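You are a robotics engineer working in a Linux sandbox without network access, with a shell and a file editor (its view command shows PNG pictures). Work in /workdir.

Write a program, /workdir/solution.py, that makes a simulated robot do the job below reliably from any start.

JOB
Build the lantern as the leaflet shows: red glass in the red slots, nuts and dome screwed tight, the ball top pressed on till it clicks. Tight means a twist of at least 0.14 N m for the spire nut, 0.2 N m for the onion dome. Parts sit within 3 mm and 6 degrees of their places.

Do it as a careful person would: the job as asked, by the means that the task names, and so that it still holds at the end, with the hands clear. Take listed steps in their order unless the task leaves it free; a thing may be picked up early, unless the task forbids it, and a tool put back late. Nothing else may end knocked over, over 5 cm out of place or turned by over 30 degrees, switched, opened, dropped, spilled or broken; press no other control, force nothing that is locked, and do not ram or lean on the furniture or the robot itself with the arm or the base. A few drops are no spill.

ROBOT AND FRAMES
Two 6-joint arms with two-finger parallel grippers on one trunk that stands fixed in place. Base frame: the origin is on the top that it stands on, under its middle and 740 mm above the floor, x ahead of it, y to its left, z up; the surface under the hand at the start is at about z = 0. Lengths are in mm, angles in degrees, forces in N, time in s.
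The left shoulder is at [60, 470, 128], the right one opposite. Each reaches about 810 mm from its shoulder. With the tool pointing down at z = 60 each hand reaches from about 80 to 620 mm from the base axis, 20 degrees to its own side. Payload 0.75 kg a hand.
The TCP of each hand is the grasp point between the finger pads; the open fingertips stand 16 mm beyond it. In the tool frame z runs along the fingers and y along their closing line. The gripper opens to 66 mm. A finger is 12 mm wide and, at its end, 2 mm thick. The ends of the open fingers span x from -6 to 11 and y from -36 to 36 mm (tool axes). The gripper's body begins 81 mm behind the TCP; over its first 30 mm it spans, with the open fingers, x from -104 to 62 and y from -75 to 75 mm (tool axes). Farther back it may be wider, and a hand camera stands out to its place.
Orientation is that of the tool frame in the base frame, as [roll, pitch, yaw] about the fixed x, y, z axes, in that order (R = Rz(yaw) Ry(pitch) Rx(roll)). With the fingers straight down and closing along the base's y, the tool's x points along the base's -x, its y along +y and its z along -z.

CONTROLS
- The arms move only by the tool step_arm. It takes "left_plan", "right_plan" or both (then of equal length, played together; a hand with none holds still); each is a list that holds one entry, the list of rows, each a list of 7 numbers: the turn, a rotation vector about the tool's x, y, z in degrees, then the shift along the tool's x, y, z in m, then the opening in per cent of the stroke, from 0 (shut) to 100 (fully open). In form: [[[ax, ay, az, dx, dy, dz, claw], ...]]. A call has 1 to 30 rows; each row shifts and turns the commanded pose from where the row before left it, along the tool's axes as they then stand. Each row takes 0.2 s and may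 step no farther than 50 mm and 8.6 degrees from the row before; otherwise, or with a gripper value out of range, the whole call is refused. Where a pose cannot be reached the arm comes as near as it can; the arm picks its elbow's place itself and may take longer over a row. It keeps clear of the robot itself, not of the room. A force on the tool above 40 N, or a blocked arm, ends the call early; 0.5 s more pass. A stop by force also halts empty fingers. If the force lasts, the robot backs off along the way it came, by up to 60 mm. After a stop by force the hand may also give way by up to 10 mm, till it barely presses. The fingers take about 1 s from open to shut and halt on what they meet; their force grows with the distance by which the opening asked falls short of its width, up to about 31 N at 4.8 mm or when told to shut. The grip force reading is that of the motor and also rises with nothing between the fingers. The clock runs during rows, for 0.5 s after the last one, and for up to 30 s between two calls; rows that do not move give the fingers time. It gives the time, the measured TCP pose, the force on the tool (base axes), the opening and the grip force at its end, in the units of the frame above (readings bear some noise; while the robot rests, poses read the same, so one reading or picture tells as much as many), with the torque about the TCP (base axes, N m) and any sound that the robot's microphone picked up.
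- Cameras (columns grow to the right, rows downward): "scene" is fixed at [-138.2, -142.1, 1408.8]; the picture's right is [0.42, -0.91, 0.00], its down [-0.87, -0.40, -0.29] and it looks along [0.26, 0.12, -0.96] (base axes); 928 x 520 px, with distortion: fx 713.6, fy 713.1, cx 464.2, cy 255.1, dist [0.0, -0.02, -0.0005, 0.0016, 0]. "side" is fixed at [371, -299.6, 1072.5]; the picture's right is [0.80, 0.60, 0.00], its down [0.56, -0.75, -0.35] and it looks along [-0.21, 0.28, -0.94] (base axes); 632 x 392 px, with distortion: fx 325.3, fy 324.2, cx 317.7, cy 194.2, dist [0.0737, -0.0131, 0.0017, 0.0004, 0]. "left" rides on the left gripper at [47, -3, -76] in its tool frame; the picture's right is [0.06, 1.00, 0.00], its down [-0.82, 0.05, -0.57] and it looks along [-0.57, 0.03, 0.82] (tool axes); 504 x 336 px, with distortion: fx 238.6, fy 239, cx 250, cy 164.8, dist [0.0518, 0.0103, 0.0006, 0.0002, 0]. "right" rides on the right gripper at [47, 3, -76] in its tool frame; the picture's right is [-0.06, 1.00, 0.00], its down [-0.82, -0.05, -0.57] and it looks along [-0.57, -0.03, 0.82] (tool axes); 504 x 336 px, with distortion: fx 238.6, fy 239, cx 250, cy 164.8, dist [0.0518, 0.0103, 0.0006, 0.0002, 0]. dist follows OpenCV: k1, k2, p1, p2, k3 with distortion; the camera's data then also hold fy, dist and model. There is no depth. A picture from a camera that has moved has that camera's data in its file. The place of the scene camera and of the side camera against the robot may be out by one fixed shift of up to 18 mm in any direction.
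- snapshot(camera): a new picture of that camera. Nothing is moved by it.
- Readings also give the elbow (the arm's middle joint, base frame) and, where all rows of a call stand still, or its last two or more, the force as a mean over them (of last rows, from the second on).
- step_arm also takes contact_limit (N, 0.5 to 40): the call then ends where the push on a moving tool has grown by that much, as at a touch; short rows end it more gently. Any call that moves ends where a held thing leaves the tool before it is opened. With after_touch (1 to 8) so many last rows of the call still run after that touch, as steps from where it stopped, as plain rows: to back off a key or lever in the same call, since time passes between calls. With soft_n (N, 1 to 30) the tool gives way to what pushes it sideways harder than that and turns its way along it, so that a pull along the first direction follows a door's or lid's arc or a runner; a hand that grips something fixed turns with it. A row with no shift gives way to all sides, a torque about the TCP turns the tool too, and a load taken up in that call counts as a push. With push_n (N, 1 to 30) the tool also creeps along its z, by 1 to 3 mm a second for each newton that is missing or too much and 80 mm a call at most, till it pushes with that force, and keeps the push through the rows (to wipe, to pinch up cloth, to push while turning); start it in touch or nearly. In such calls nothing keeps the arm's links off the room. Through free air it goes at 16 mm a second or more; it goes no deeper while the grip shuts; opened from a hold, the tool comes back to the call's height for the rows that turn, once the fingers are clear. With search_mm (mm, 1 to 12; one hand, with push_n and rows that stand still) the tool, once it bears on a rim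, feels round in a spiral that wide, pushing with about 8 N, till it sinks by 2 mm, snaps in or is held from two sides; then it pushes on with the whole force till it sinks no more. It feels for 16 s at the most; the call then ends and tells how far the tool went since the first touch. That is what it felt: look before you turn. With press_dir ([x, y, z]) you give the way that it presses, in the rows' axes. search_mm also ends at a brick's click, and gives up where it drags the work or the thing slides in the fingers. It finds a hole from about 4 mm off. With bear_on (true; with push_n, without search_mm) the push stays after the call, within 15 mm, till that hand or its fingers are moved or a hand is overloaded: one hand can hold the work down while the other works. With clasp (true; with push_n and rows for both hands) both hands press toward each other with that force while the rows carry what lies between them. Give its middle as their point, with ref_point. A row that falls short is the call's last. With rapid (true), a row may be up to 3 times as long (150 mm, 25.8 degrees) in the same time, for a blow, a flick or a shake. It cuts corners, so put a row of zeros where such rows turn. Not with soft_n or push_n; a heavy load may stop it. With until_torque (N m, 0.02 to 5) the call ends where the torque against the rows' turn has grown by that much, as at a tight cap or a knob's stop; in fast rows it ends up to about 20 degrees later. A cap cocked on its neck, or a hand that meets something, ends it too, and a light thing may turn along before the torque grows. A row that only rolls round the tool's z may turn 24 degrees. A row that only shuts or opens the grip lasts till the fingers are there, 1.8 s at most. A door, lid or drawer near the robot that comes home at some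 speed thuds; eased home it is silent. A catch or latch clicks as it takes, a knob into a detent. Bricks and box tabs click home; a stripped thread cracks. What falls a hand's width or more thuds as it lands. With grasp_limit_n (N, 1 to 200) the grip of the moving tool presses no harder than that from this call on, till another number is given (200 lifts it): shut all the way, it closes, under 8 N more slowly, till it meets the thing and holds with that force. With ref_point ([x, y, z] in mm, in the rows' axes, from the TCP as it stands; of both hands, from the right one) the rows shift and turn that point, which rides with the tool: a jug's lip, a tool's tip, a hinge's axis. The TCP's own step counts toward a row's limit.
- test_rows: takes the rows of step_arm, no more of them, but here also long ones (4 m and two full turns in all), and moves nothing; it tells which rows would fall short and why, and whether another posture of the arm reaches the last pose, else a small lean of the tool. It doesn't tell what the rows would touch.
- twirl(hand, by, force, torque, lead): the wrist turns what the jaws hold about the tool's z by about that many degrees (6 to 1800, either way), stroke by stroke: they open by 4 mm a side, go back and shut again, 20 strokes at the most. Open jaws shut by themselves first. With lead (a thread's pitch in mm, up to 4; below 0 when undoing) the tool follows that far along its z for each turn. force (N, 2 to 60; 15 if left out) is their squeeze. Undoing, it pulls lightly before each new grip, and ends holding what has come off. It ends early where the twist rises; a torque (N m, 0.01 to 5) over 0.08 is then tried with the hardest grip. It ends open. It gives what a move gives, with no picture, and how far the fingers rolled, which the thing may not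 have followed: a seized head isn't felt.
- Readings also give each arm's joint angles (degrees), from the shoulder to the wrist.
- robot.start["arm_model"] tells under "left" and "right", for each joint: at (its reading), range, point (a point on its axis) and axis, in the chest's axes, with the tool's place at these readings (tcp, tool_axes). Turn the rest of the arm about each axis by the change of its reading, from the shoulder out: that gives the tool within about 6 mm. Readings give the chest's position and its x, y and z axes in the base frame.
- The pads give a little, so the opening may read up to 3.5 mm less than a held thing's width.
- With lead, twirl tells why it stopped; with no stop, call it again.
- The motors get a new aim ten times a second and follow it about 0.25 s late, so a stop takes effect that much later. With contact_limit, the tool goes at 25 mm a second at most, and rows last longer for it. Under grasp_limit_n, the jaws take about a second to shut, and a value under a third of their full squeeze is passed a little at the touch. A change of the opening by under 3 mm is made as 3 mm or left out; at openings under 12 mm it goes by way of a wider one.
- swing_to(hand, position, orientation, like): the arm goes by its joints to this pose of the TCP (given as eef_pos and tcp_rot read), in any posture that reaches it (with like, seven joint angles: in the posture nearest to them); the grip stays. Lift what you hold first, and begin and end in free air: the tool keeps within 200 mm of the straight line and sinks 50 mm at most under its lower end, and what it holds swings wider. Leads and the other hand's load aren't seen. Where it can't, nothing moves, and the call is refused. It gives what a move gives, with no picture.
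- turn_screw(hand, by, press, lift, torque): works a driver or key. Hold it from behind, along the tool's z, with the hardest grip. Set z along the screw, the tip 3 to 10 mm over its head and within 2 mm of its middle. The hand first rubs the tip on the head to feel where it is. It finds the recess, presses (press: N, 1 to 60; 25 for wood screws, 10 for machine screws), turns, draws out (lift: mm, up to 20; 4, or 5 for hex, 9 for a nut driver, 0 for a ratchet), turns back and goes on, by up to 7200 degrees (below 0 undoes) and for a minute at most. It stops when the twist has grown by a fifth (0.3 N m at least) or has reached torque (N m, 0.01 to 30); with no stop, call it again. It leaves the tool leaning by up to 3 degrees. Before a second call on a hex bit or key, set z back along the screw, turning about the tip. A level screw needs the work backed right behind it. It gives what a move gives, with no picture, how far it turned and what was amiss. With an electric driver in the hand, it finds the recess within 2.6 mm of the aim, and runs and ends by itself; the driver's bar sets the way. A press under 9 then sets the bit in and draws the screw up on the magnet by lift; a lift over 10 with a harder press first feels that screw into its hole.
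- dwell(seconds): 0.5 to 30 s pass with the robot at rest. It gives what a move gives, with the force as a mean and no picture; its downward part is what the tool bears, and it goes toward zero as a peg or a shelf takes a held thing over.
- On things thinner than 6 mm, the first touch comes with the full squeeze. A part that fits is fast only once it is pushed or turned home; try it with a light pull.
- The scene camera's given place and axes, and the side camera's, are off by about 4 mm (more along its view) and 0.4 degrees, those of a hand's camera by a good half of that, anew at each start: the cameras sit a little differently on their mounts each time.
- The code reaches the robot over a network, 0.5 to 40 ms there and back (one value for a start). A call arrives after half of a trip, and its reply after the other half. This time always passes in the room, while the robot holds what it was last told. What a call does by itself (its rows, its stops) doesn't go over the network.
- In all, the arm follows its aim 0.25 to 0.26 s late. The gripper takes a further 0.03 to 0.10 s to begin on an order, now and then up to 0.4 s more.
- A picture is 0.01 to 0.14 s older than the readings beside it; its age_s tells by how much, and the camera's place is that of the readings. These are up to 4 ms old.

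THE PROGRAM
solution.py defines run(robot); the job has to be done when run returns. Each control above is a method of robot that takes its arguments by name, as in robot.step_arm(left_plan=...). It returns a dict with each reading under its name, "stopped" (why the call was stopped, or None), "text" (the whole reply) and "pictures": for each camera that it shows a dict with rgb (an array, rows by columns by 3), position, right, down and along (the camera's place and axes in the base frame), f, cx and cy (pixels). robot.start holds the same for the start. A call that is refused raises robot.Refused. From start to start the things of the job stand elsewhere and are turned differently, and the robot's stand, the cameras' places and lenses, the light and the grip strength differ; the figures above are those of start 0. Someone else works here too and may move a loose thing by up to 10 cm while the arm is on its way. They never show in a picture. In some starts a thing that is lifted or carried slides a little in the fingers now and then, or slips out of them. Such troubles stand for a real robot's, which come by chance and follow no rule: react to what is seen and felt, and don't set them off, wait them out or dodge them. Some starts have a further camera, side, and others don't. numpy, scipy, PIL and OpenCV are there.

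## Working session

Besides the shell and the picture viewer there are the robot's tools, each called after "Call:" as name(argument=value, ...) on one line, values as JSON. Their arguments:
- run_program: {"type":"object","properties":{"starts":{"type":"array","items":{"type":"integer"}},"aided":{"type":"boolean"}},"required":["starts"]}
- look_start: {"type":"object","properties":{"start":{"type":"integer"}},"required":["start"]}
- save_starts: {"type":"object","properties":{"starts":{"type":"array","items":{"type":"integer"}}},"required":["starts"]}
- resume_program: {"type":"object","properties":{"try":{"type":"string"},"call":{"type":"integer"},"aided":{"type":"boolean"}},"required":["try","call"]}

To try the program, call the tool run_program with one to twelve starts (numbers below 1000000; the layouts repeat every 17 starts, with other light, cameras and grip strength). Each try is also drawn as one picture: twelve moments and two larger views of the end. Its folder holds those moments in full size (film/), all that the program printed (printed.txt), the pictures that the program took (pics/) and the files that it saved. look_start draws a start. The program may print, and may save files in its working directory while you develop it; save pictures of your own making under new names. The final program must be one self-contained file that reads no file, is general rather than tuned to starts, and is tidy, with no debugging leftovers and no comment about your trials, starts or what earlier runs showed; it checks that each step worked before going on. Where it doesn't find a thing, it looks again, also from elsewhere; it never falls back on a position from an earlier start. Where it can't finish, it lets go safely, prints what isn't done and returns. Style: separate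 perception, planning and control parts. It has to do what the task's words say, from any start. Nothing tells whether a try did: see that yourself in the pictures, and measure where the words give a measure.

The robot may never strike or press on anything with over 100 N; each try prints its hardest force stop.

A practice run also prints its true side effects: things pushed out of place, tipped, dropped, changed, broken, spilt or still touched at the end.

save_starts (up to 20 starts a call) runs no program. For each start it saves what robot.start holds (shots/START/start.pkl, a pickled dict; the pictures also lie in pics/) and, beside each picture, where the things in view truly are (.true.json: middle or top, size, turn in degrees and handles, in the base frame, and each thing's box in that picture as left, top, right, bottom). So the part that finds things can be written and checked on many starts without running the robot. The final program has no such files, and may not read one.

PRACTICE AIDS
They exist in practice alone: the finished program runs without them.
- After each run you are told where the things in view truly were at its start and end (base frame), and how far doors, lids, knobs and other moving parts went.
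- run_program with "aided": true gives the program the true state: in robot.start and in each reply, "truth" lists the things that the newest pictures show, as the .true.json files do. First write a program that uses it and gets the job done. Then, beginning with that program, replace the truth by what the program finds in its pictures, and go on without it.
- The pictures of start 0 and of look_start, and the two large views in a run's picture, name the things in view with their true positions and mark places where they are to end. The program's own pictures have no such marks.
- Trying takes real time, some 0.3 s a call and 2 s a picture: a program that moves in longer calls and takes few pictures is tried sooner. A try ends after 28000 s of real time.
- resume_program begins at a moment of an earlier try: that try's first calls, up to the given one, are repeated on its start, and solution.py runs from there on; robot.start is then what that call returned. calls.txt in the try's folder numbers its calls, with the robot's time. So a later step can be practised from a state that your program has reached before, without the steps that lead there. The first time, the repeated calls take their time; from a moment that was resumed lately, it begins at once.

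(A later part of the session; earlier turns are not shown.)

```bash
cd /workdir && cat src/f_planner.py
```

```text
# ======================================================================================
# Planning
# ======================================================================================

JOINT_LOW = np.array([-140, -45, 19, -110, 10, -171])
JOINT_HIGH = np.array([140, 79, 150, 110, 122, 171])
BODY_MARGIN, FINGER_MARGIN = 7.0, 1.5
PARKED = np.array([0, -8, 78, 0, 110, 0.0])
DOWN = np.array([0, 0, -1.0])
HOVER = 45.0


def pointing(direction, tilt, roll):
    """The tool pointing down, tilted towards a heading and rolled."""
    return turn(2, direction) @ turn(1, 180 - tilt) @ turn(2, roll)


def hand_blocks(opening, grasping):
    """The solids of a hand in the tool frame, each with the margin that it has to keep; a grasp needs the gap free, too."""
    gap = [(box((-2, 8), (-opening / 2, opening / 2), (-10, FINGERTIP)), np.zeros(3), FINGER_MARGIN)] if grasping else []
    fingers = [(block, np.array([0, side * opening / 2, 0]), FINGER_MARGIN if block.weight else 4.0)
               for side, shape in FINGERS.items() for block in shape.solids]
    return gap + fingers + [(block, np.zeros(3), BODY_MARGIN) for block in HAND_BODY.solids]


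class Space:
    """The room that one hand, with this opening and with what it holds, has among the things.

    hands are those that count, if not both as they stand; with a sweep, they are free to go down by that much.
    """

    def __init__(self, world, hand, opening, without=(), hands=None, sweep=0.0, grasping=False):
        self.world, self.hand = world, hand
        blocks = hand_blocks(opening, grasping)
        load = [t for t in world.present(without) if hand in lineage(t)]
        for thing in load:
            shape = thing.kind.shape
            blocks.append((box(*zip(shape.low, shape.high)).moved(world.relative(thing, hand)), np.zeros(3), 2.0))
        self.planes = np.vstack([np.c_[b.planes[:, :3], b.planes[:, 3] - b.planes[:, :3] @ at - margin] for b, at, margin in blocks])
        self.first_plane = np.cumsum([0] + [len(b.planes) for b, _, _ in blocks])[:-1]
        self.corners = np.vstack([b.corners + at for b, at, _ in blocks])
        self.margins = np.concatenate([[margin if margin > FINGER_MARGIN else -9] * len(b.corners) for b, _, margin in blocks])
        clouds = [carry(world.pose(t), t.kind.shape.cloud) for t in world.present([*without, *load])]
        clouds += [carry(T, shape.cloud) for shape, T in world.fixtures]
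        self.floor = 0.0 if load else world.floor()
        for other in world.hands.values() if hands is None else hands:
            if other is not hand:
                elbow, wrist, tool = other.kinematics.frames(other.q)
                parts = [carry(tool, HAND_BODY.cloud)]
                parts += [carry(tool, shape.cloud + (0, side * other.width / 2, 0)) for side, shape in FINGERS.items()]
                parts += [np.linspace(elbow[:3, 3], wrist[:3, 3], 12) + 45 * d for d in np.vstack([np.eye(3), -np.eye(3)])]
                clouds += [np.vstack(parts)[::2] + depth * DOWN for depth in np.linspace(0, sweep, 1 + int(sweep / 25))]
        self.cloud = np.vstack(clouds).astype(np.float32)

    def joints(self, T):
        q = self.hand.kinematics.joints(T)
        if q is not None:
            reading = q - self.world.joint_errors(self.hand, q)
            clear_of_wall = self.hand.kinematics.elbow_back(q)[1] > self.world.right_wall + 45
            if clear_of_wall and np.all((reading > JOINT_LOW) & (reading < JOINT_HIGH)):
                return q
        return None

    def room(self, T, enough=30.0):
        """The spare clearance with the tool at T, up to enough; negative where it collides or can't reach."""
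        q = self.joints(T)
        if q is None:
            return -np.inf
        elbow, wrist = [frame[:3, 3] for frame in self.hand.kinematics.frames(q)[:2]]
        corners = carry(T, self.corners)
        spare = min(enough, np.min(corners[:, 2] - self.margins) - self.floor,
                    corners[:, 1].min() - self.world.right_wall - 5, self.world.far_wall - 5 - corners[:, 0].max())
        if spare < 0 or corners[:, 2].min() < -0.5:
            return min(spare, -1.0)
        reach = enough + BODY_MARGIN
        near = self.cloud[self.cloud[:, 2] > corners[:, 2].min() - reach]
        local = (near - T[:3, 3]) @ T[:3, :3]
        local = local[np.all((local > self.corners.min(axis=0) - reach) & (local < self.corners.max(axis=0) + reach), axis=1)]
        if len(local):
            spare = min(spare, np.maximum.reduceat(self.planes[:, :3] @ local.T + self.planes[:, 3:], self.first_plane).min())
        high = near[near[:, 2] > min(wrist[2], elbow[2]) - 50 - enough] - wrist
        if len(high):
            along = np.clip(high @ unit(elbow - wrist), 0, np.linalg.norm(elbow - wrist))
            spare = min(spare, np.linalg.norm(high - np.outer(along, unit(elbow - wrist)), axis=1).min() - 48)
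        return spare

    def clear(self, a, b, spare):
        """Whether the straight way between two sets of joints keeps this clearance."""
        count = 2 + int(np.max(np.abs(b - a) * (9, 9, 8, 4, 4, 2)) / 14)
        shares = np.linspace(0, 1, count)[1:]
        return all(self.room(self.hand.kinematics.forward(a + share * (b - a)), spare + 1) >= spare
                   for share in sorted(shares, key=lambda s: abs(s - 0.5)))

    def exits(self, q, spare):
        """Joints higher up that are reached from q on a clear way; the tool leans or draws in where it is short of reach."""
        T = self.hand.kinematics.forward(q)
        inward = unit((self.hand.kinematics.shoulder - T[:3, 3]) * (1, 1, 0))
        here = self.room(T)
        need = min(spare, here - 1.5) if np.isfinite(here) else -np.inf
        found = [(q, need)]
        for height in (25, 50, 90, 140, 200):
            for lean, pull in ((0, 0), (7, 0), (14, 0), (0, 40), (22, 0), (22, 40), (0, 100), (22, 100), (22, 170)):
                rotation = from_twist(np.r_[0, 0, 0, lean * np.cross(inward, DOWN)])[:3, :3] @ T[:3, :3]
                option = self.joints(pose(T[:3, 3] + pull * inward - height * DOWN, rotation))
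                if option is not None and self.clear(q, option, need):
                    found.append((option, spare))
                    break
        return found

    def path(self, start, goal):
        """A list of joints from start to goal along which the hand stays clear, or None."""
        middle = np.array([(start[0] + goal[0]) / 2, 0, 85, 0, 95, (start[5] + goal[5]) / 2])
        if self.clear(start, goal, 20):
            return [start, goal]
        for spare in (25.0, 15.0, 6.0, 1.0):
            ways = [([start, a, *via, b, goal], min(need1, need2) if not via and min(need1, need2) > spare - 6 else spare)
                    for (a, need1), (b, need2) in itertools.product(self.exits(start, spare), self.exits(goal, spare))
                    for via in ([], [middle])]
            for points, need in sorted(ways, key=lambda way: sum(effort(a, b) for a, b in zip(way[0], way[0][1:]))):
                if all(self.clear(a, b, need) for a, b in zip(points[1:], points[2:-1])):
                    return [start] + [b for a, b in zip(points, points[1:]) if b is not a]
        return None


def effort(a, b):
    """About how many seconds the way between two sets of joints takes."""
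    return np.max(np.abs(b - a) / (22, 25, 25, 40, 40, 40))


def strain(q):
    """A penalty for joints near the ends of their ranges."""
    return np.sum(np.maximum(1 - np.minimum(q - JOINT_LOW, JOINT_HIGH - q) / (10, 10, 14, 15, 15, 12), 0) ** 2)


def viewpoint(space, point, distance, slant, unlike=(), without=(), roll=None, radius=12.0):
    """A tool pose from which the camera sees what is within a radius of a point, about slant degrees off the vertical.

    Directions that differ from those from the points in unlike are preferred.
    """
    world, hand = space.world, space.hand
    sights = [(-0.35, 0)] if roll is not None or radius > 35 else [(-0.33, 0), (-0.25, -0.5), (-0.25, 0.5)]
    rolls = [roll] if roll is not None else [hand.q[5], *range(-150, 151, 50)]
    leans = [(0, 0), *itertools.product(range(0, 360, 45), (15, 30, 45))]
    outward, options = heading(point - hand.kinematics.shoulder), []
    for (direction, tilt), angle, sight in itertools.product(leans, rolls, sights):
        T = pointing(outward + direction, tilt, angle + direction)
        ray = T[:3, :3] @ unit(np.array([*sight, 1]))
        T[:3, 3] = point - distance * ray - T[:3, :3] @ hand.camera.rest[:3, 3]
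        q = space.joints(T) if carry(T, space.corners)[:, 2].min() > max(space.floor + 6, OVER_SHORT_PARTS) else None
        if q is not None:
            similar = sum(max(0, 1 - angle_between(ray, point - other) / 45) for other in unlike)
            options.append((effort(hand.q, q) / 2 + 2 * strain(q) + abs(angle_between(ray, DOWN) - slant) / 12 + 4 * similar, T))
    others = world.solids(without=without, but=hand)
    probes = point + np.vstack([np.zeros(3), -12 * DOWN, radius * np.eye(3)[:2], -radius * np.eye(3)[:2]])
    best, least = None, np.inf
    for cost, T in sorted(options, key=lambda option: option[0])[:200]:
        if cost < least and space.room(T, 16) >= 15:
            back = inverse(T @ hand.camera.rest)
            cost += 12 * covered([(shape, back @ at) for shape, at in others], carry(back, probes), 0.95).mean()
            best, least = (T, cost) if cost < least else (best, least)
    return best


class Place:
    """Where a part can sit: at a pose on a host, or on the table if that is None.

    entry is the height over it at which the part starts to be guided, and stop that from which it has to be screwed or
    pressed home. A part that can't come from straight above comes from aside, which is a shift in the host's axes.
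    A place in the air has a holder: the hand that holds the part there, in the posture that it then has.
    """

    def __init__(self, host, rest, entry=0.0, aside=(0, 0, 0), stop=0.0, holder=None):
        self.host, self.rest, self.entry, self.aside, self.stop = host, rest, entry, np.array(aside, float), stop
        self.holder = holder

    def pose(self, world):
        return world.pose(self.host) @ self.rest

    def same_as(self, other):
        return self.host is other.host and np.allclose(self.rest, other.rest)

    def way(self, world):
        """The shifts from the seat by which a part leaves it."""
        aside, up = world.pose(self.host)[:3, :3] @ self.aside, -DOWN
        if self.aside.any():
            return [(self.entry + 8) * up, aside + (self.entry + 10) * up, 2 * aside + (self.entry + 35) * up]
        return [(self.entry + 25) * up]


def is_upright(T):
    return T[2, 2] > 0.8


def approach_cost(space, T, shifts):
    """The cost of coming to a tool pose by way of its shifted copies, and the joints there."""
    ends = [space.joints(pose(shift) @ T) for shift in [np.zeros(3), *shifts]]
    spare = -1 if any(q is None for q in ends) else 8
    for shift in [np.zeros(3), *shifts, 0.15 * shifts[0], 0.4 * shifts[0]]:
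        spare = min(spare, space.room(pose(shift) @ T, 8)) if spare >= 0 else spare
    if spare < 0:
        return np.inf, None
    tried = sum(np.abs(to_twist(inverse(T) @ other)).max() < 12 for other in space.hand.failed_grasps)
    return 4 * np.mean([strain(q) for q in ends]) + 3 * (1 - spare / 8) ** 2 + abs(ends[0][5]) / 300 + 2 * tried, ends[0]


class Move:
    """A way to carry a part to a place: the hand and its grip, the tool's pose on the part, and the part's on the host."""

    def __init__(self, cost, hand=None, grip=None, hold=None, place=None, seat=None):
        self.cost, self.hand, self.grip, self.hold, self.place, self.seat = cost, hand, grip, hold, place, seat


def grip_choices(kind, start, goal, seat):
    """The tilts with which a part may be held, each with the lean that the part may be left with, and a cost."""
    screwed = kind in (NUT, DOME) and goal.host is not None
    if not is_upright(seat):
        choices = [(tilt, 0, ((tilt - 90) / 25) ** 2) for tilt in (90, 82, 98, 72, 108, 60, 120)]
    elif not is_upright(start):
        leans = (2, 6, 12, 18) if kind is NUT else (0, 0)
        choices = [] if screwed or kind is PANEL else [(tilt, lean, (lean / 12) ** 2 + 4 * kind.is_long)
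                                                       for tilt, lean in zip((42, 46, 52, 58), leans)]
    else:
        choices = [(tilt, 0, (tilt / 25) ** 2) for tilt in ((0,) if screwed else (0, 10, 20, 28, 36, 44))]
    return [(sign * tilt, sign * lean, cost + 0.4 * (sign < 0 and is_upright(start)))
            for tilt, lean, cost in choices for sign in ((1, -1) if tilt else (1,))]


def tip_heights(T, opening):
    return carry(T, list(itertools.product((-2, 8), (-opening / 2 - 2, opening / 2 + 2), (FINGERTIP,))))[:, 2]


def off_the_table(start, hold, opening):
    """A hold on a part at the pose start, raised by as much as the open fingertips would be in the table."""
    return inverse(start) @ lifted(start @ hold, max(0.1 - tip_heights(start @ hold, opening).min(), 0))


def plan_move(world, part, start, source, goal):
    """The best way to bring a part from the pose start, at the place source (if any), to the place goal."""
    for grip in (part.kind.grip, *(part.kind.spare_grips if source is None else ())):
        move = plan_move_with(world, part, grip, start, source, goal)
        if move.hand:
            break
    return move


def plan_move_with(world, part, grip, start, source, goal):
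    """The best such way with one grip. A part that is to be laid down may be taken askew; it turns between the pads."""
    kind, seat, best = part.kind, goal.pose(world), Move(np.inf)
    yaws1, yaws2 = [grip.yaws if is_upright(T) else (0, 180) for T in (start, seat)]
    slants = [(0, 0)] if is_upright(seat) else list(itertools.product((0, -9, 9), (0, -12, 12, -24, 24)))
    way_out, way_in = [-HOVER * DOWN, *(source.way(world) if source else ())], goal.way(world)
    holders = [source.holder] if source and source.holder else []
    for hand in world.hands.values():
        if any(holder.side == hand.side for holder in holders):
            continue
        taking = Space(world, hand, grip.opening, [part], holders, grasping=source is None)
        leaving = Space(world, hand, grip.release, [part], [])
        for (tilt, lean, cost), (roll, skew) in itertools.product(grip_choices(kind, start, goal, seat), slants):
            cost += 0.6 * (np.abs(hand.q - PARKED).max() < 12) + abs(roll) / 30 + abs(skew) / 4
            if cost >= best.cost:
                continue
            leaning = pose((0, 0, grip.width / 2 * np.sin(abs(lean) * RAD))) @ turn(1, lean)
            holds = {yaw + roll: grip.pose(yaw + roll, tilt) @ turn(2, skew) for yaw in yaws1}
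            if kind is COLUMN:
                holds = {yaw: off_the_table(start, hold, grip.opening) for yaw, hold in holds.items()}
            picks = [(yaw, *approach_cost(taking, start @ hold, way_out)) for yaw, hold in holds.items()]
            picks = [pick for pick in picks if pick[1] < np.inf]
            puts = [(yaw, *approach_cost(leaving, seat @ turn(2, yaw) @ leaning @ grip.pose(0, tilt), way_in))
                    for yaw in yaws2 if picks]
            for (yaw1, cost1, q1), (yaw2, cost2, q2) in itertools.product(picks, puts):
                if cost2 < np.inf and (yaw2 - yaw1) % (kind.period or 1) == 0:
                    total = cost + cost1 + cost2 + (effort(hand.q, q1) + effort(q1, q2)) / 6
                    if total < best.cost:
                        best = Move(total, hand, grip, holds[yaw1], goal, goal.rest @ turn(2, yaw2) @ leaning @ turn(2, -yaw1))
    return best


def plan_fetch(world, part, start, hand):
    """The best way for a hand to pick up a fallen long part and hold it upright between the arms."""
    picks = []
    for rank, grip in enumerate(part.kind.low_grips):
        taking = Space(world, hand, grip.opening, [part], [], grasping=True)
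        for yaw, tilt in itertools.product(grip.yaws, (90, -90, 75, -75, 60, -60, 105, -105)):
            hold = grip.pose(yaw, tilt)
            slant, tips = angle_between((start @ hold)[:3, 2], DOWN), tip_heights(start @ hold, grip.opening)
            uneven = np.ptp(tips) if tips.min() < -0.9 else 0
            if slant < 50 and uneven < 5.5:
                hold = off_the_table(start, hold, grip.opening)
                cost = approach_cost(taking, start @ hold, [-HOVER * DOWN])[0] + uneven / 2
                picks.append((cost + (slant / 30) ** 2 + ((abs(tilt) - 90) / 25) ** 2 + rank / 4, grip, hold))
    for cost, grip, hold in sorted((pick for pick in picks if pick[0] < np.inf), key=lambda pick: pick[0])[:6]:
        space, offers = Space(world, hand, grip.release, [part], []), []
        for x, y, z, yaw in itertools.product((170, 230, 290), (-60, 0, 60), (150, 200), range(0, 360, 20)):
            seat = planar(x, y, yaw, z)
            q = space.joints(seat @ hold)
            if q is not None and space.room(seat @ hold, 25) >= 25:
                offers.append((4 * strain(q) + (abs(y) + z - 150) / 100 + abs(x - 230) / 200, seat, q))
        if offers:
            extra, seat, q = min(offers, key=lambda offer: offer[0])
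            holder = copy.copy(hand)
            holder.q, holder.width = q, grip.width
            return Move(cost + extra, hand, grip, hold, Place(None, seat, holder=holder), seat)
    return Move(np.inf)


def plan_set_down(world, part, hand):
    """A tool pose that rests a held part on the table: upright if it is held by its top, else under the upright tool."""
    held, space = world.relative(part, hand), Space(world, hand, part.grip.release, [part], [])
    tool = pose(rotation=held[:3, :3].T) if held[2, 2] < -0.5 else pointing(0, 0, 0)
    tool = lifted(tool, -min(carry(tool @ held, part.kind.shape.cloud)[:, 2].min(), tip_heights(tool, 0).min()))
    options = [spot.rest @ turn(2, yaw) @ tool for spot in free_spots(world, part, Place(None, world.pose(part)), 8)
               for yaw in range(0, 360, 30)]
    return min(options, key=lambda T: approach_cost(space, T, [-HOVER * DOWN])[0])


def free_spots(world, part, goal, count):
    """Places on the table with room round them, near a part and its goal; every other one is well within both arms' reach."""
    clouds = [carry(world.pose(t), t.kind.shape.cloud) for t in world.present([part])]
    clouds += [carry(T, shape.cloud) for shape, T in world.fixtures]
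    spots = np.array(list(itertools.product(range(110, 520, 15), range(-440, 440, 15))), float)
    room = cKDTree(np.vstack(clouds)[:, :2]).query(spots)[0] - (30 if part.kind.is_long else part.kind.shape.high[0])
    near, far = np.sort([np.linalg.norm(spots - h.kinematics.shoulder[:2], axis=1) for h in world.hands.values()], axis=0)
    costs = (sum(np.linalg.norm(spots - T[:2, 3], axis=1) for T in (world.pose(part), goal.pose(world))) / 400
             + np.maximum(70 - room, 0) / 20 + np.where(room < 20, np.inf, 0))
    places = []
    while len(places) < count and costs.min() < np.inf:
        spot = spots[np.argmin(costs + (np.maximum(far - 520, 0) / 15 if len(places) % 2 else np.abs(near - 360) / 150))]
        places.append(Place(None, planar(*spot)))
        costs[np.linalg.norm(spots - spot, axis=1) < 60] = np.inf
    return places


def lying_at(world, kind, spot):
    """Places for a part to lie at a spot, across the way to the nearer arm, from where it is easily stood up."""
    toward = min((hand.kinematics.shoulder - spot.rest[:3, 3] for hand in world.hands.values()), key=np.linalg.norm)
    return [Place(None, spot.rest @ turn(2, heading(toward) + angle) @ resting_poses(kind)[1][0]) for angle in (75, -75)]


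def cheapest_route(world, part, start, source, routes):
    """The first move of the cheapest of some routes, which are lists of places, with the cost of the whole route."""
    best = Move(np.inf)
    for route in routes:
        moves, total, T, last = [], 2.0 * len(route), start, source
        for place in route:
            if total + len(route) - len(moves) < best.cost:
                moves.append(plan_move(world, part, T, last, place))
                total, T, last = total + moves[-1].cost, place.pose(world), place
        if len(moves) == len(route) and total < best.cost:
            best, best.cost = moves[0], total
    return best


def plan_route(world, part, start, source, goal, stations):
    """The first move of the best way to bring a part to its goal: directly, or with new grips at stations or in the air."""
    routes = [[goal]] + [[station, goal] for station in stations]
    if not is_upright(start) and not part.kind.is_long:
        routes += [[place, station, goal] for station in stations for place in lying_at(world, part.kind, station)]
    moves = [cheapest_route(world, part, start, source, routes)]
    if part.kind.is_long and part.parent is None:
        for fetch in (plan_fetch(world, part, start, hand) for hand in world.hands.values()):
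            if fetch.hand:
                fetch.cost += cheapest_route(world, part, fetch.seat, fetch.place, routes).cost
                moves.append(fetch)
    return min(moves, key=lambda move: move.cost)


def plan_clearing(world, part, start, source, goal, stations):
    """A move that lays a fallen long part in the open, from where it can be brought to its goal."""
    for spot in free_spots(world, part, goal, 8)[1::2]:
        for place in lying_at(world, part.kind, spot):
            move = plan_move(world, part, start, source, place)
            if move.hand and plan_route(world, part, place.pose(world), place, goal, stations).hand:
                return move
    return Move(np.inf)


def plan_next(world, part, goal, others):
    """The next move of a part towards its goal, where other places of its kind may serve as stations; or None.

    A long part that has fallen can have either end for its top.
    """
    if part.kind.is_long:
        stations = [place for place in others if all(thing.place is not place for thing in world.things)]
        attempts = [(plan_route, stations)] + [(plan_clearing, stations)] * (part.parent is None)
    else:
        spots = free_spots(world, part, goal, 16)
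        attempts = [(plan_route, spots[:6]), (plan_route, spots[6:])]
    for planner, stations in attempts:
        move = planner(world, part, world.pose(part), part.place, goal, stations)
        if part.kind.is_long and part.parent is None:
            world.reverse(part)
            other = planner(world, part, world.pose(part), part.place, goal, stations)
            if other.cost < move.cost:
                return other
            world.reverse(part)
        if move.hand:
            return move
    return None
```

```bash
cd /workdir && cat src/g_control.py src/h_lookout.py
```

```text
# ======================================================================================
# Control
# ======================================================================================

class Failure(Exception):
    """A step didn't work."""


class DeadEnd(Exception):
    """A step can't work, however often it is tried."""


class NoRoute(DeadEnd):
    """The planner knows no way to bring a part to a place."""


class Arm:
    """Moves one hand to true poses, by way of the estimate of its errors."""

    ROW_SHIFT, ROW_TURN = 42.0, 8.0
    TRIM_GAIN, TRIM_LIMIT = np.array([0.7, 0.7, 0.5, 0.3, 0.3, 0.6]), np.array([8, 8, 10, 1.5, 1.5, 2])
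    DROOP, FRICTION = np.array([0, 0.3, 0.34, 0, 0.08, 0]), np.array([0.11, 0.55, 0.42, 0.24, 0.2, 0.14])

    def __init__(self, robot, world, side):
        self.robot, self.world, self.side = robot, world, side
        self.hand = world.hands[side]
        self.kinematics = self.hand.kinematics
        self.opening, self.sounds = FULL_OPENING, ""
        self.command, self.reply = self.hand.reading, robot.start
        self.goal, self.sense, self.trim = self.hand.q, np.zeros(6), np.zeros(6)

    @property
    def tool(self):
        return self.world.pose(self.hand)

    @property
    def twist(self):
        """The torque against a clockwise turn of the upright tool."""
        return self.reply[self.side + "_wrist_torque"][2]

    @property
    def lag(self):
        """How far the tool is above where it was sent."""
        return self.hand.reading[2, 3] - self.kinematics.forward(self.goal)[2, 3]

    def note(self, reply):
        self.reply = reply
        self.sounds += str(reply.get("heard", ""))
        for hand in self.world.hands.values():
            hand.read(reply)
        return reply

    def resync(self):
        """Makes the pose that the arm is at its commanded one."""
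        self.command, self.goal = self.hand.reading, self.hand.q
        angles = Rotation.from_matrix(self.command[:3, :3]).as_euler("xyz", degrees=True)
        try:
            self.note(self.robot.swing_to(hand=self.side, position=self.command[:3, 3].tolist(), orientation=angles.tolist()))
        except self.robot.Refused as refusal:
            print(f"The {self.side} arm can't be reset here: {refusal}")

    def aim(self, T):
        """The joints, as the motors read them, that put the tool truly at T."""
        q = self.kinematics.joints(T)
        if q is None:
            raise Failure(f"a pose is out of the {self.side} arm's reach")
        return q - self.world.joint_errors(self.hand, q)

    def send(self, poses, **options):
        """Commands one pose a row; tells whether the arm got to the last. Rows are rounded as the robot rounds them."""
        for first in range(0, len(poses), 30):
            rows = []
            for T in poses[first:first + 30]:
                twist = to_twist(inverse(self.command) @ T)
                shift, rotation = twist[:3].round(1), twist[3:].round(2)
                self.command = self.command @ from_twist(np.r_[shift, rotation])
                rows.append([*rotation.tolist(), *(shift / 1000).tolist(), 100 * self.opening / FULL_OPENING])
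            reply = self.note(self.robot.step_arm(**{self.side + "_plan": [rows]}, **options))
            if reply["stopped"]:
                print(f"The {self.side} arm stopped: {reply['stopped']}")
                self.resync()
                return False
        return True

    def play(self, commands, **options):
        """Runs through commanded poses, in as many rows as it takes."""
        poses = [self.command]
        for command in commands:
            twist = to_twist(inverse(poses[-1]) @ command)
            count = 1 + int(max(np.linalg.norm(twist[:3]) / 49, np.linalg.norm(twist[3:]) / 8.5))
            poses += [poses[-1] @ from_twist(twist * k / count) for k in range(1, count + 1)]
        return self.send(poses[1:], **options)

    def led(self, way):
        """Commanded poses for a list of joints; each joint is led by as much as weight and friction hold it back."""
        commands = []
        for q in way:
            self.sense = np.clip(self.sense + (q - self.goal) / 0.15, -1, 1)
            self.goal = q
            lead = self.sense * self.FRICTION - self.DROOP
            load = self.kinematics.sag(q)[0]
            lead[1] += 0.55 * abs(load) * self.sense[1] - 1.35 * load
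            commands.append(self.kinematics.forward(np.clip(q + lead, JOINT_LOW - 3, JOINT_HIGH + 3)))
        return commands

    def relax(self):
        """Starts the next move from where the arm is, so that it no longer presses on anything."""
        self.goal, self.trim = self.hand.q, np.zeros(6)

    def follow(self, path, still=0):
        """Goes along straight lines between sets of true joints."""
        way = [self.hand.q]
        for q in path[1:]:
            start, goal = way[-1], self.aim(self.kinematics.forward(q))
            poses = [self.kinematics.forward(start + share * (goal - start)) for share in np.linspace(0, 1, 9)]
            steps = np.array([to_twist(inverse(a) @ b) for a, b in zip(poses, poses[1:])])
            count = 1 + int(8 * max(np.linalg.norm(steps[:, :3], axis=1).max() / self.ROW_SHIFT,
                                    np.linalg.norm(steps[:, 3:], axis=1).max() / self.ROW_TURN))
            way += [start + (goal - start) * k / count for k in range(1, count + 1)]
        if len(way) > 1:
            way.insert(-1, 0.25 * way[-2] + 0.75 * way[-1])
            self.relax()
            commands = self.led(way[1:])
            if not self.play(commands + commands[-1:] * still):
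                raise Failure(f"the {self.side} arm was stopped on its way")

    def travel(self, T, opening=None, still=1):
        """Goes to a pose on a way that is clear of everything."""
        wide = max(self.opening, opening or 0)
        space = Space(self.world, self.hand, self.hand.width if self.world.children(self.hand) else wide)
        goal = space.joints(T)
        path = None if goal is None else space.path(self.kinematics.joints(self.tool), goal)
        if path is None:
            raise Failure(f"the {self.side} arm has no clear way")
        self.opening = opening or self.opening
        if effort(path[0], goal) > 0.5:
            self.world.change_posture(self.hand)
        self.follow(path, still)

    def shift(self, shifts, speed=60.0):
        """Goes straight through poses that are shifted from the present one, as far as the arm reaches."""
        start, space, points = self.tool, Space(self.world, self.hand, self.hand.width), [np.zeros(3)]
        for shift in shifts:
            points += list(np.linspace(points[-1], shift, 2 + int(np.linalg.norm(shift - points[-1]) / speed / 0.2))[1:])
        poses = list(itertools.takewhile(lambda T: space.joints(T) is not None, (pose(p) @ start for p in points[1:])))
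        self.relax()
        return not poses or self.play(self.led([self.aim(T) for T in poses]))

    def rise(self, height):
        return self.shift([-height * DOWN])

    def error(self, T, point):
        """How far a point that rides on the tool, and the tool's turn, are from where the pose T has them."""
        tool = self.tool
        return np.r_[carry(tool, point) - carry(T, point), to_twist(pose(rotation=tool[:3, :3] @ T[:3, :3].T))[3:]]

    def lower(self, T, point, speed=30.0, **options):
        """Goes straight to T, trimmed about a point on the tool by what earlier moves fell short of."""
        centre, start = carry(T, point), self.kinematics.forward(self.goal)
        goal = self.kinematics.forward(self.aim(pose(centre) @ from_twist(self.trim) @ pose(-centre) @ T))
        twist = to_twist(inverse(start) @ goal)
        count = 1 + int(np.linalg.norm(twist[:3]) / speed / 0.2)
        way = [self.kinematics.joints(start @ from_twist(twist * k / count)) for k in range(1, count + 1)]
        return self.play(self.led(way), **options)

    def settle(self, T, point, heights, tolerance=(np.inf, np.inf, np.inf)):
        """Comes down over T through these heights, trimming away the error of the point at each.

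        It goes on in a few small steps till the errors sideways, in height and in yaw are within the tolerance.
        Tells whether the way down was free.
        """
        for k, height in enumerate([*heights, *(heights[-1] - 0.4 * np.arange(1, 5))]):
            lag = self.lag
            if not self.lower(lifted(T, height), point):
                raise Failure(f"the {self.side} arm was stopped on its way down")
            error = self.error(lifted(T, max(height, heights[-1])), point)
            trace("settle", height, error, self.trim)
            if error[2] > 8 and self.lag > lag + 2.5:
                return False
            if k >= len(heights) - 1 and np.all(np.abs([np.hypot(*error[:2]), error[2], error[5]]) < tolerance):
                break
            self.trim = np.clip(self.trim - error * self.TRIM_GAIN, -self.TRIM_LIMIT, self.TRIM_LIMIT)
        return True

    def grip(self, opening, **options):
        self.opening = opening
        self.play([self.command] * (1 if opening else 2), **options)
        return self.hand.width

    def release(self, grip):
        """Stops pressing and opens just enough to be clear of a part."""
        self.relax()
        self.opening = min(max(grip.release, 0 if self.opening else self.hand.width + 8), FULL_OPENING)
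        self.play(self.led([self.goal] * 3))

    def push(self, force):
        """Pushes along the fingers for two seconds."""
        if self.send([self.command] * 10, push_n=force):
            self.resync()

    def roll(self, angle):
        """Turns the wrist's last joint to this angle."""
        change = angle - self.kinematics.joints(self.command)[5]
        self.goal = np.r_[self.goal[:5], angle]
        steps = np.linspace(0, change, 2 + int(abs(change) / 23.5))[1:]
        if not self.send([self.command @ turn(2, step) for step in steps]):
            raise Failure(f"the {self.side} wrist was stopped")

    def view(self):
        return View(self.world.hands.values(), self.hand, self.robot.snapshot(camera=self.side)["pictures"][self.side])

# ======================================================================================
# Skills: looking
# ======================================================================================

SCAN = [(70, 370, 270, 15, 0), (68, 320, 300, -10, 0), (62, 255, 265, -20, 0), (10, 220, 265, -15, 0),
        (12, 330, 300, -8, 0), (12, 370, 270, 20, 0), (42, 380, 270, 10, 0), (60, 365, 255, 10, 150)]
LEAST_MATCH, LEAST_LIKENESS = 0.26, 1.08


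class Lookout:
    """Finds things with the hand cameras and keeps the world up to date."""

    def __init__(self, robot):
        self.world = World(robot.start)
        self.arms = [Arm(robot, self.world, side) for side in ("left", "right")]
        for arm in self.arms:
            arm.resync()

    def park(self, arm):
        if np.abs(arm.hand.q - PARKED).max() > 12:
            arm.travel(arm.kinematics.forward(PARKED), still=0)

    def use(self, arm):
        """Gets the other arm out of this one's way, unless that holds something."""
        for other in self.arms:
            if other is not arm and not self.world.children(other.hand):
                self.park(other)
        return arm

    def observe(self, view, thing, *spreads, mover=None):
        """Fits a thing to a view and tells how well it matches, or 0; where it does, the world is updated.

        The spreads are covariances of moves that it, or the mover that it stands on, may have made; the likelier ones first.
        """
        best, merit, moved = None, -np.inf, None
        lever = adjoint(self.world.relative(mover or thing, thing))
        for spread in spreads or [np.zeros((6, 6))]:
            fit = self.world.fit(view, thing, lever @ spread @ lever.T)
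            if fit and fit.cost < 30 and fit.match - 0.004 * fit.cost > merit + 0.05 + 2 / fit.count:
                best, merit, moved = fit, fit.match - 0.004 * fit.cost, spread
        trace_fit(self.world, view, thing, best, [s is moved for s in spreads])
        if best is None or best.match < LEAST_MATCH:
            return 0.0
        self.world.loosen(mover or thing, moved)
        self.world.absorb(view, thing, best)
        return best.match

    @staticmethod
    def go(arm, T):
        """Brings an empty hand to a pose; tells whether it got there."""
        try:
            arm.travel(T, FULL_OPENING)
        except Failure as failure:
            print(f"Trouble: {failure}.")
            return False
        return True

    def look_from(self, arm, T):
        """A list with the view from a tool pose, or an empty one where the arm doesn't get there."""
        return [arm.view()] if T is not None and self.go(arm, T) else []

    def scan(self, swing=0.0):
        """Pictures of the whole table from high above."""
        views = []
        for arm in self.arms:
            if self.world.children(arm.hand):
                continue
            self.use(arm)
            foot, inward = arm.kinematics.shoulder * (1, 1, 0), -np.sign(arm.kinematics.shoulder[1])
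            for direction, radius, height, tilt, roll in SCAN:
                direction, roll = inward * (direction + swing), inward * (roll + swing)
                views += self.look_from(arm, pose(foot + polar(radius, direction, height)) @ pointing(direction, tilt, roll))
        return views

    def eyes(self, views):
        return [self.world.pose(view.hand.camera, view)[:3, 3] for view in views]

    def close_views(self, point, distance, slants, without=(), radius=12.0):
        """Pictures from several sides of what is within a radius of a point."""
        views = []
        nearest = sorted(self.arms, key=lambda a: np.linalg.norm(a.kinematics.shoulder - point) + 80 * self.is_parked(a))
        arm = self.use(next(a for a in nearest if not self.world.children(a.hand)))
        space = Space(self.world, arm.hand, FULL_OPENING)
        for slant in slants:
            options = (viewpoint(space, point, distance * k, slant, self.eyes(views), without, radius=radius)
                       for k in (1, 1.3, 1.7, 2.2))
            views += self.look_from(arm, next((T for T in options if T is not None), None))
        return views

    def post_watcher(self, holder, point, sweep, unlike):
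        """Brings the other arm to where it sees a point under the holder from the side; returns it, or None."""
        arm = next(arm for arm in self.arms if arm is not holder)
        space = Space(self.world, arm.hand, FULL_OPENING, sweep=sweep)
        for distance in (175, 215, 270, 340):
            T = viewpoint(space, point, distance, 52, unlike, self.world.children(holder.hand))
            if T is not None and self.go(arm, T):
                return arm
        return None

    @staticmethod
    def is_parked(arm):
        return np.abs(arm.hand.q - PARKED).max() < 12

    def find_base(self, base, views):
        """Finds the base in single views, as the arms' errors are not known yet."""
        candidates = [(score, view, T) for view in views
                      for score, T in Survey(self.world, [view], TABLE_AREA, 5).candidates(BASE, BASE.shape, 2)]
        rough, fits = np.diag([5, 5, 8, 2, 2, 3]) ** 2, []
        for score, view, T in sorted(candidates, key=lambda c: -c[0])[:12]:
            self.world.put(base, None, T, np.zeros(6))
            fit = locate(view.picture, BASE.shape, self.world.relative(base, view.hand.camera, view), rough,
                         self.world.in_view(view, [base]))
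            trace("base candidate", score, T[:2, 3], fit and fit.match, fit and fit.count)
            if fit and fit.match > LEAST_MATCH:
                fits.append((fit.match * min(fit.count, 500) ** 0.3, view, T, fit))
        base.lost = True
        if fits:
            _, view, T, fit = max(fits, key=lambda f: f[0])
            self.world.put(base, None, T, level_spread(T, 25, 5, lean=0.05))
            self.world.absorb(view, base, fit)
        return not base.lost

    def find_surroundings(self, leaflet, views):
        """Notes the leaflet and the walls, which the arms have to keep clear of."""
        leaflet.lost = True
        score, T = Survey(self.world, views, TABLE_AREA, 5).candidates(LEAFLET, LEAFLET.shape)[0]
        trace("leaflet", score, T[:2, 3], heading(T[:, 0]))
        if score > 0.3:
            self.world.put(leaflet, None, T, np.zeros(6))

    def calibrate(self, arm, base):
        """Learns a hand's errors from pictures of the base at many angles."""
        self.use(arm)
        views, way = [], 1 if arm.hand.q[5] < 0 else -1
        for roll, distance, slant in ((0, 260, 15), (-55, 220, 35), (-110, 230, 10), (-160, 220, 30),
                                      (-30, 200, 45), (50, 230, 5), (110, 210, 40), (160, 230, 15)):
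            centre = carry(self.world.pose(base), (0, 0, 45))
            space = Space(self.world, arm.hand, FULL_OPENING)
            T = viewpoint(space, centre, distance, slant, self.eyes(views), [base], way * roll)
            views += [view for view in self.look_from(arm, T) if self.observe(view, base)]
        return views

    def find_first(self, base, leaflet):
        """Finds the base and calibrates both hands on it; returns the views from above and those of the base."""
        for swing in (0, 8, -8):
            base.lost = True
            views = self.scan(swing)
            if self.find_base(base, views):
                self.find_surroundings(leaflet, views)
                close = [self.calibrate(arm, base) for arm in self.arms[::-1]]
                if min(map(len, close)) >= 4:
                    close = sum(close, [])
                    self.resolve_sixth_turn(base, close[::3])
                    self.find_surroundings(leaflet, views + close)
                    return views, close
        raise DeadEnd("can't make out the base")

    def resolve_sixth_turn(self, thing, views):
        gain = sixth_turn_gain(self.world, views, thing)
        trace("sixth turn gain", thing.kind.name, gain)
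        if gain > 0:
            T = self.world.pose(thing) @ turn(2, 60)
            self.world.put(thing, None, T, level_spread(T, 2, 1, lean=0.05))
            for view in views:
                self.observe(view, thing)

    def settle_on(self, thing, T, views):
        """Puts a found thing into the world and fits it to the views that show it best; without a match it stays lost."""
        big, shape = is_big(thing.kind.shape), self.world.assembly(thing)
        known = thing.rest[:2, 3].any() and self.world.children(thing)
        if known:
            change = heading(T[:, 0]) - heading(thing.rest[:, 0])
            T = T @ turn(2, wrap(change, 60 if thing.kind is BASE else 180) - change)
        self.world.put(thing, None, T, level_spread(T, 4 if big else 2, 2 if big else 10))
        shown = [view for view in views if overlap(self.world, view, shape, T, [thing, *self.world.children(thing)])]
        shown.sort(key=lambda view: np.linalg.norm(self.world.relative(thing, view.hand.camera, view)[:3, 3]))
        seen = [view for view in shown[:4] if self.observe(view, thing)]
        thing.lost = not seen
        if seen and thing.kind.period == 120 and not known:
            self.resolve_sixth_turn(thing, seen)

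    def discover_big(self, things, views, area):
        """Finds lost big things, the plainest first, so that no two are taken for one."""
        things = list(things)
        while things:
            survey = Survey(self.world, views, area, 4)
            score, T, thing = max(((*survey.candidates(t.kind, t.kind.shape)[0], t) for t in things), key=lambda c: c[0])
            trace("big", thing.kind.name, score, T[:2, 3])
            if score > 0.55:
                self.settle_on(thing, T, views)
            things.remove(thing)

    def identify(self, point, things, views):
        """Which of some lost small things the views show near a point, if any; it is put into the world."""
        options, survey = [], Survey(self.world, views, (point[:2] - 85, point[:2] + 85), 1.0)
        for kind in {SOCKET, CANDLE, NUT, DOME, BALL, *(thing.kind for thing in things)}:
            for _, T in survey.candidates(kind, kind.shape, around=point):
                if any((overlap(self.world, view, kind.shape, T) or 0) > 0.5 for view in views):
                    options.append((*likeness(self.world, views, kind, T), kind))
        trace("identify", point, [(k.name, round(s, 2), round(T[2, 2])) for s, T, k in sorted(options, key=lambda o: -o[0])[:3]])
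        score, T, kind = max(options, key=lambda option: option[0], default=(0, None, None))
        thing = next((thing for thing in things if thing.kind is kind), None)
        if thing and score > LEAST_LIKENESS:
            self.world.put(thing, None, T, level_spread(T, 1, 4))
            for view in views:
                self.observe(view, thing)
            return thing
        return None

    def discover_small(self, things, views, area):
        """Looks closely at the patches that may be lost small things; returns those at which none was found."""
        patches, empty = [patch for patch in Survey(self.world, views, area, 2.5).patches() if patch[0] > 0.25], []
        trace("patches", [(round(float(s), 2), *p[:2].round()) for s, p in patches])
        while patches and any(thing.lost for thing in things):
            here = min(self.arms, key=self.is_parked).tool[:3, 3]
            patches.sort(key=lambda patch: np.linalg.norm(patch[1] - here) if patch[0] > 0.8 else 2000 / patch[0])
            score, point = patches.pop(0)
            close = self.close_views(point, 165, (20, 42))
            if not close or not self.identify(point, [thing for thing in things if thing.lost], close):
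                empty.append(point)
        return empty

    def discover_long(self, thing, views, area):
        """Looks closely at what may be a lost long part, however it lies or leans."""
        world, kind, last_seen = self.world, thing.kind, thing.rest
        nearby = within_walls(world, last_seen[:2, 3] + [(-110,), (110,)])
        guesses = Hunt(world, views, kind, nearby).candidates()[:1] + Hunt(world, views, kind, area).candidates()[:2]
        for score, T in guesses:
            trace("hunt", kind.name, score, carry(T, kind.shape.centre), T[:3, 2])
            if score < 0.04 * np.prod(np.sort(kind.shape.high - kind.shape.low)[1:]):
                continue
            middle = carry(T, kind.shape.centre)
            close = self.close_views(middle, 200, (5, 35, 35), radius=45)
            for score, T in Hunt(world, close, kind, (middle[:2] - 70, middle[:2] + 70)).candidates()[:1]:
                world.put(thing, None, T, (1.5, 1.5, 1.5, 2, 2, 3 * (kind is PANEL)))
                match = np.median([self.observe(view, thing) for view in close])
                shares = [overlap(world, view, kind.shape, world.pose(thing), [thing]) for view in close]
                trace_hunt(world, thing, score, match, shares)
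                if match > 0.37 and min((share for share in shares if share is not None), default=1) > 0.45:
                    flat = laid_flat(kind, world.pose(thing))
                    if flat is not None:
                        world.put(thing, None, flat, level_spread(flat, 1, 1))
                    return
                world.lose(thing)
                thing.rest = last_seen

    def lost(self):
        return [thing for thing in self.world.things if thing.lost and thing.kind is not LEAFLET]

    def review(self, views):
        """Fits the big things on the table to new views; one that isn't where they should show it is lost."""
        for thing in self.world.present():
            if thing.parent is None and is_big(thing.kind.shape) and thing.kind is not LEAFLET:
                moves = [level_spread(self.world.pose(thing), shift, yaw, 0, 0) for shift, yaw in ((0.3, 0.2), (5, 3))]
                shown = itertools.islice((view for view in views if self.world.shows(view, thing)), 4)
                matches = [self.observe(view, thing, *moves) for view in shown]
                if len(matches) > 1 and not any(matches) and thing.kind is not BASE:
                    self.world.lose(thing)

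    def discover(self, views, area=TABLE_AREA):
        """Finds what it can of the lost things in some views; returns spots that are worth another look."""
        area = within_walls(self.world, area)
        self.review(views)
        self.discover_big([thing for thing in self.lost() if is_big(thing.kind.shape)], views, area)
        for thing in self.lost():
            if thing.kind.is_long:
                self.discover_long(thing, views, area)
        small = [thing for thing in self.lost() if not is_big(thing.kind.shape) and not thing.kind.is_long]
        return self.discover_small(small, views, area) if small else []

    def find(self, places=()):
        """Finds all lost things: round the places where they were last seen, else anywhere on the table."""
        last_seen, others = list(places), []
        for swing in (8, -8, 0):
            for point in (last_seen + others)[:3]:
                if self.lost():
                    views = self.close_views(point * (1, 1, 0), 300, (10, 25, 25), radius=70)
                    self.discover(views, (point[:2] - 300, point[:2] + 300))
            if not self.lost():
                return
            others = self.discover(self.scan(swing))
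        if self.lost():
            raise DeadEnd("can't find: " + ", ".join(thing.kind.name for thing in self.lost()))

    def views_of(self, shape, T, without=()):
        return self.close_views(carry(T, shape.centre), 150 + shape.radius, (20, 35), without, min(shape.radius, 40))

    def confirm(self, thing, views=None):
        """Whether pictures from nearby, these or new ones, show a thing where it is believed to be."""
        T = self.world.pose(thing)
        views = self.views_of(thing.kind.shape, T, [thing, *self.world.children(thing)]) if views is None else views
        return np.mean([self.observe(view, thing, level_spread(T, 1, 1)) for view in views] or 0) > 0.45
```

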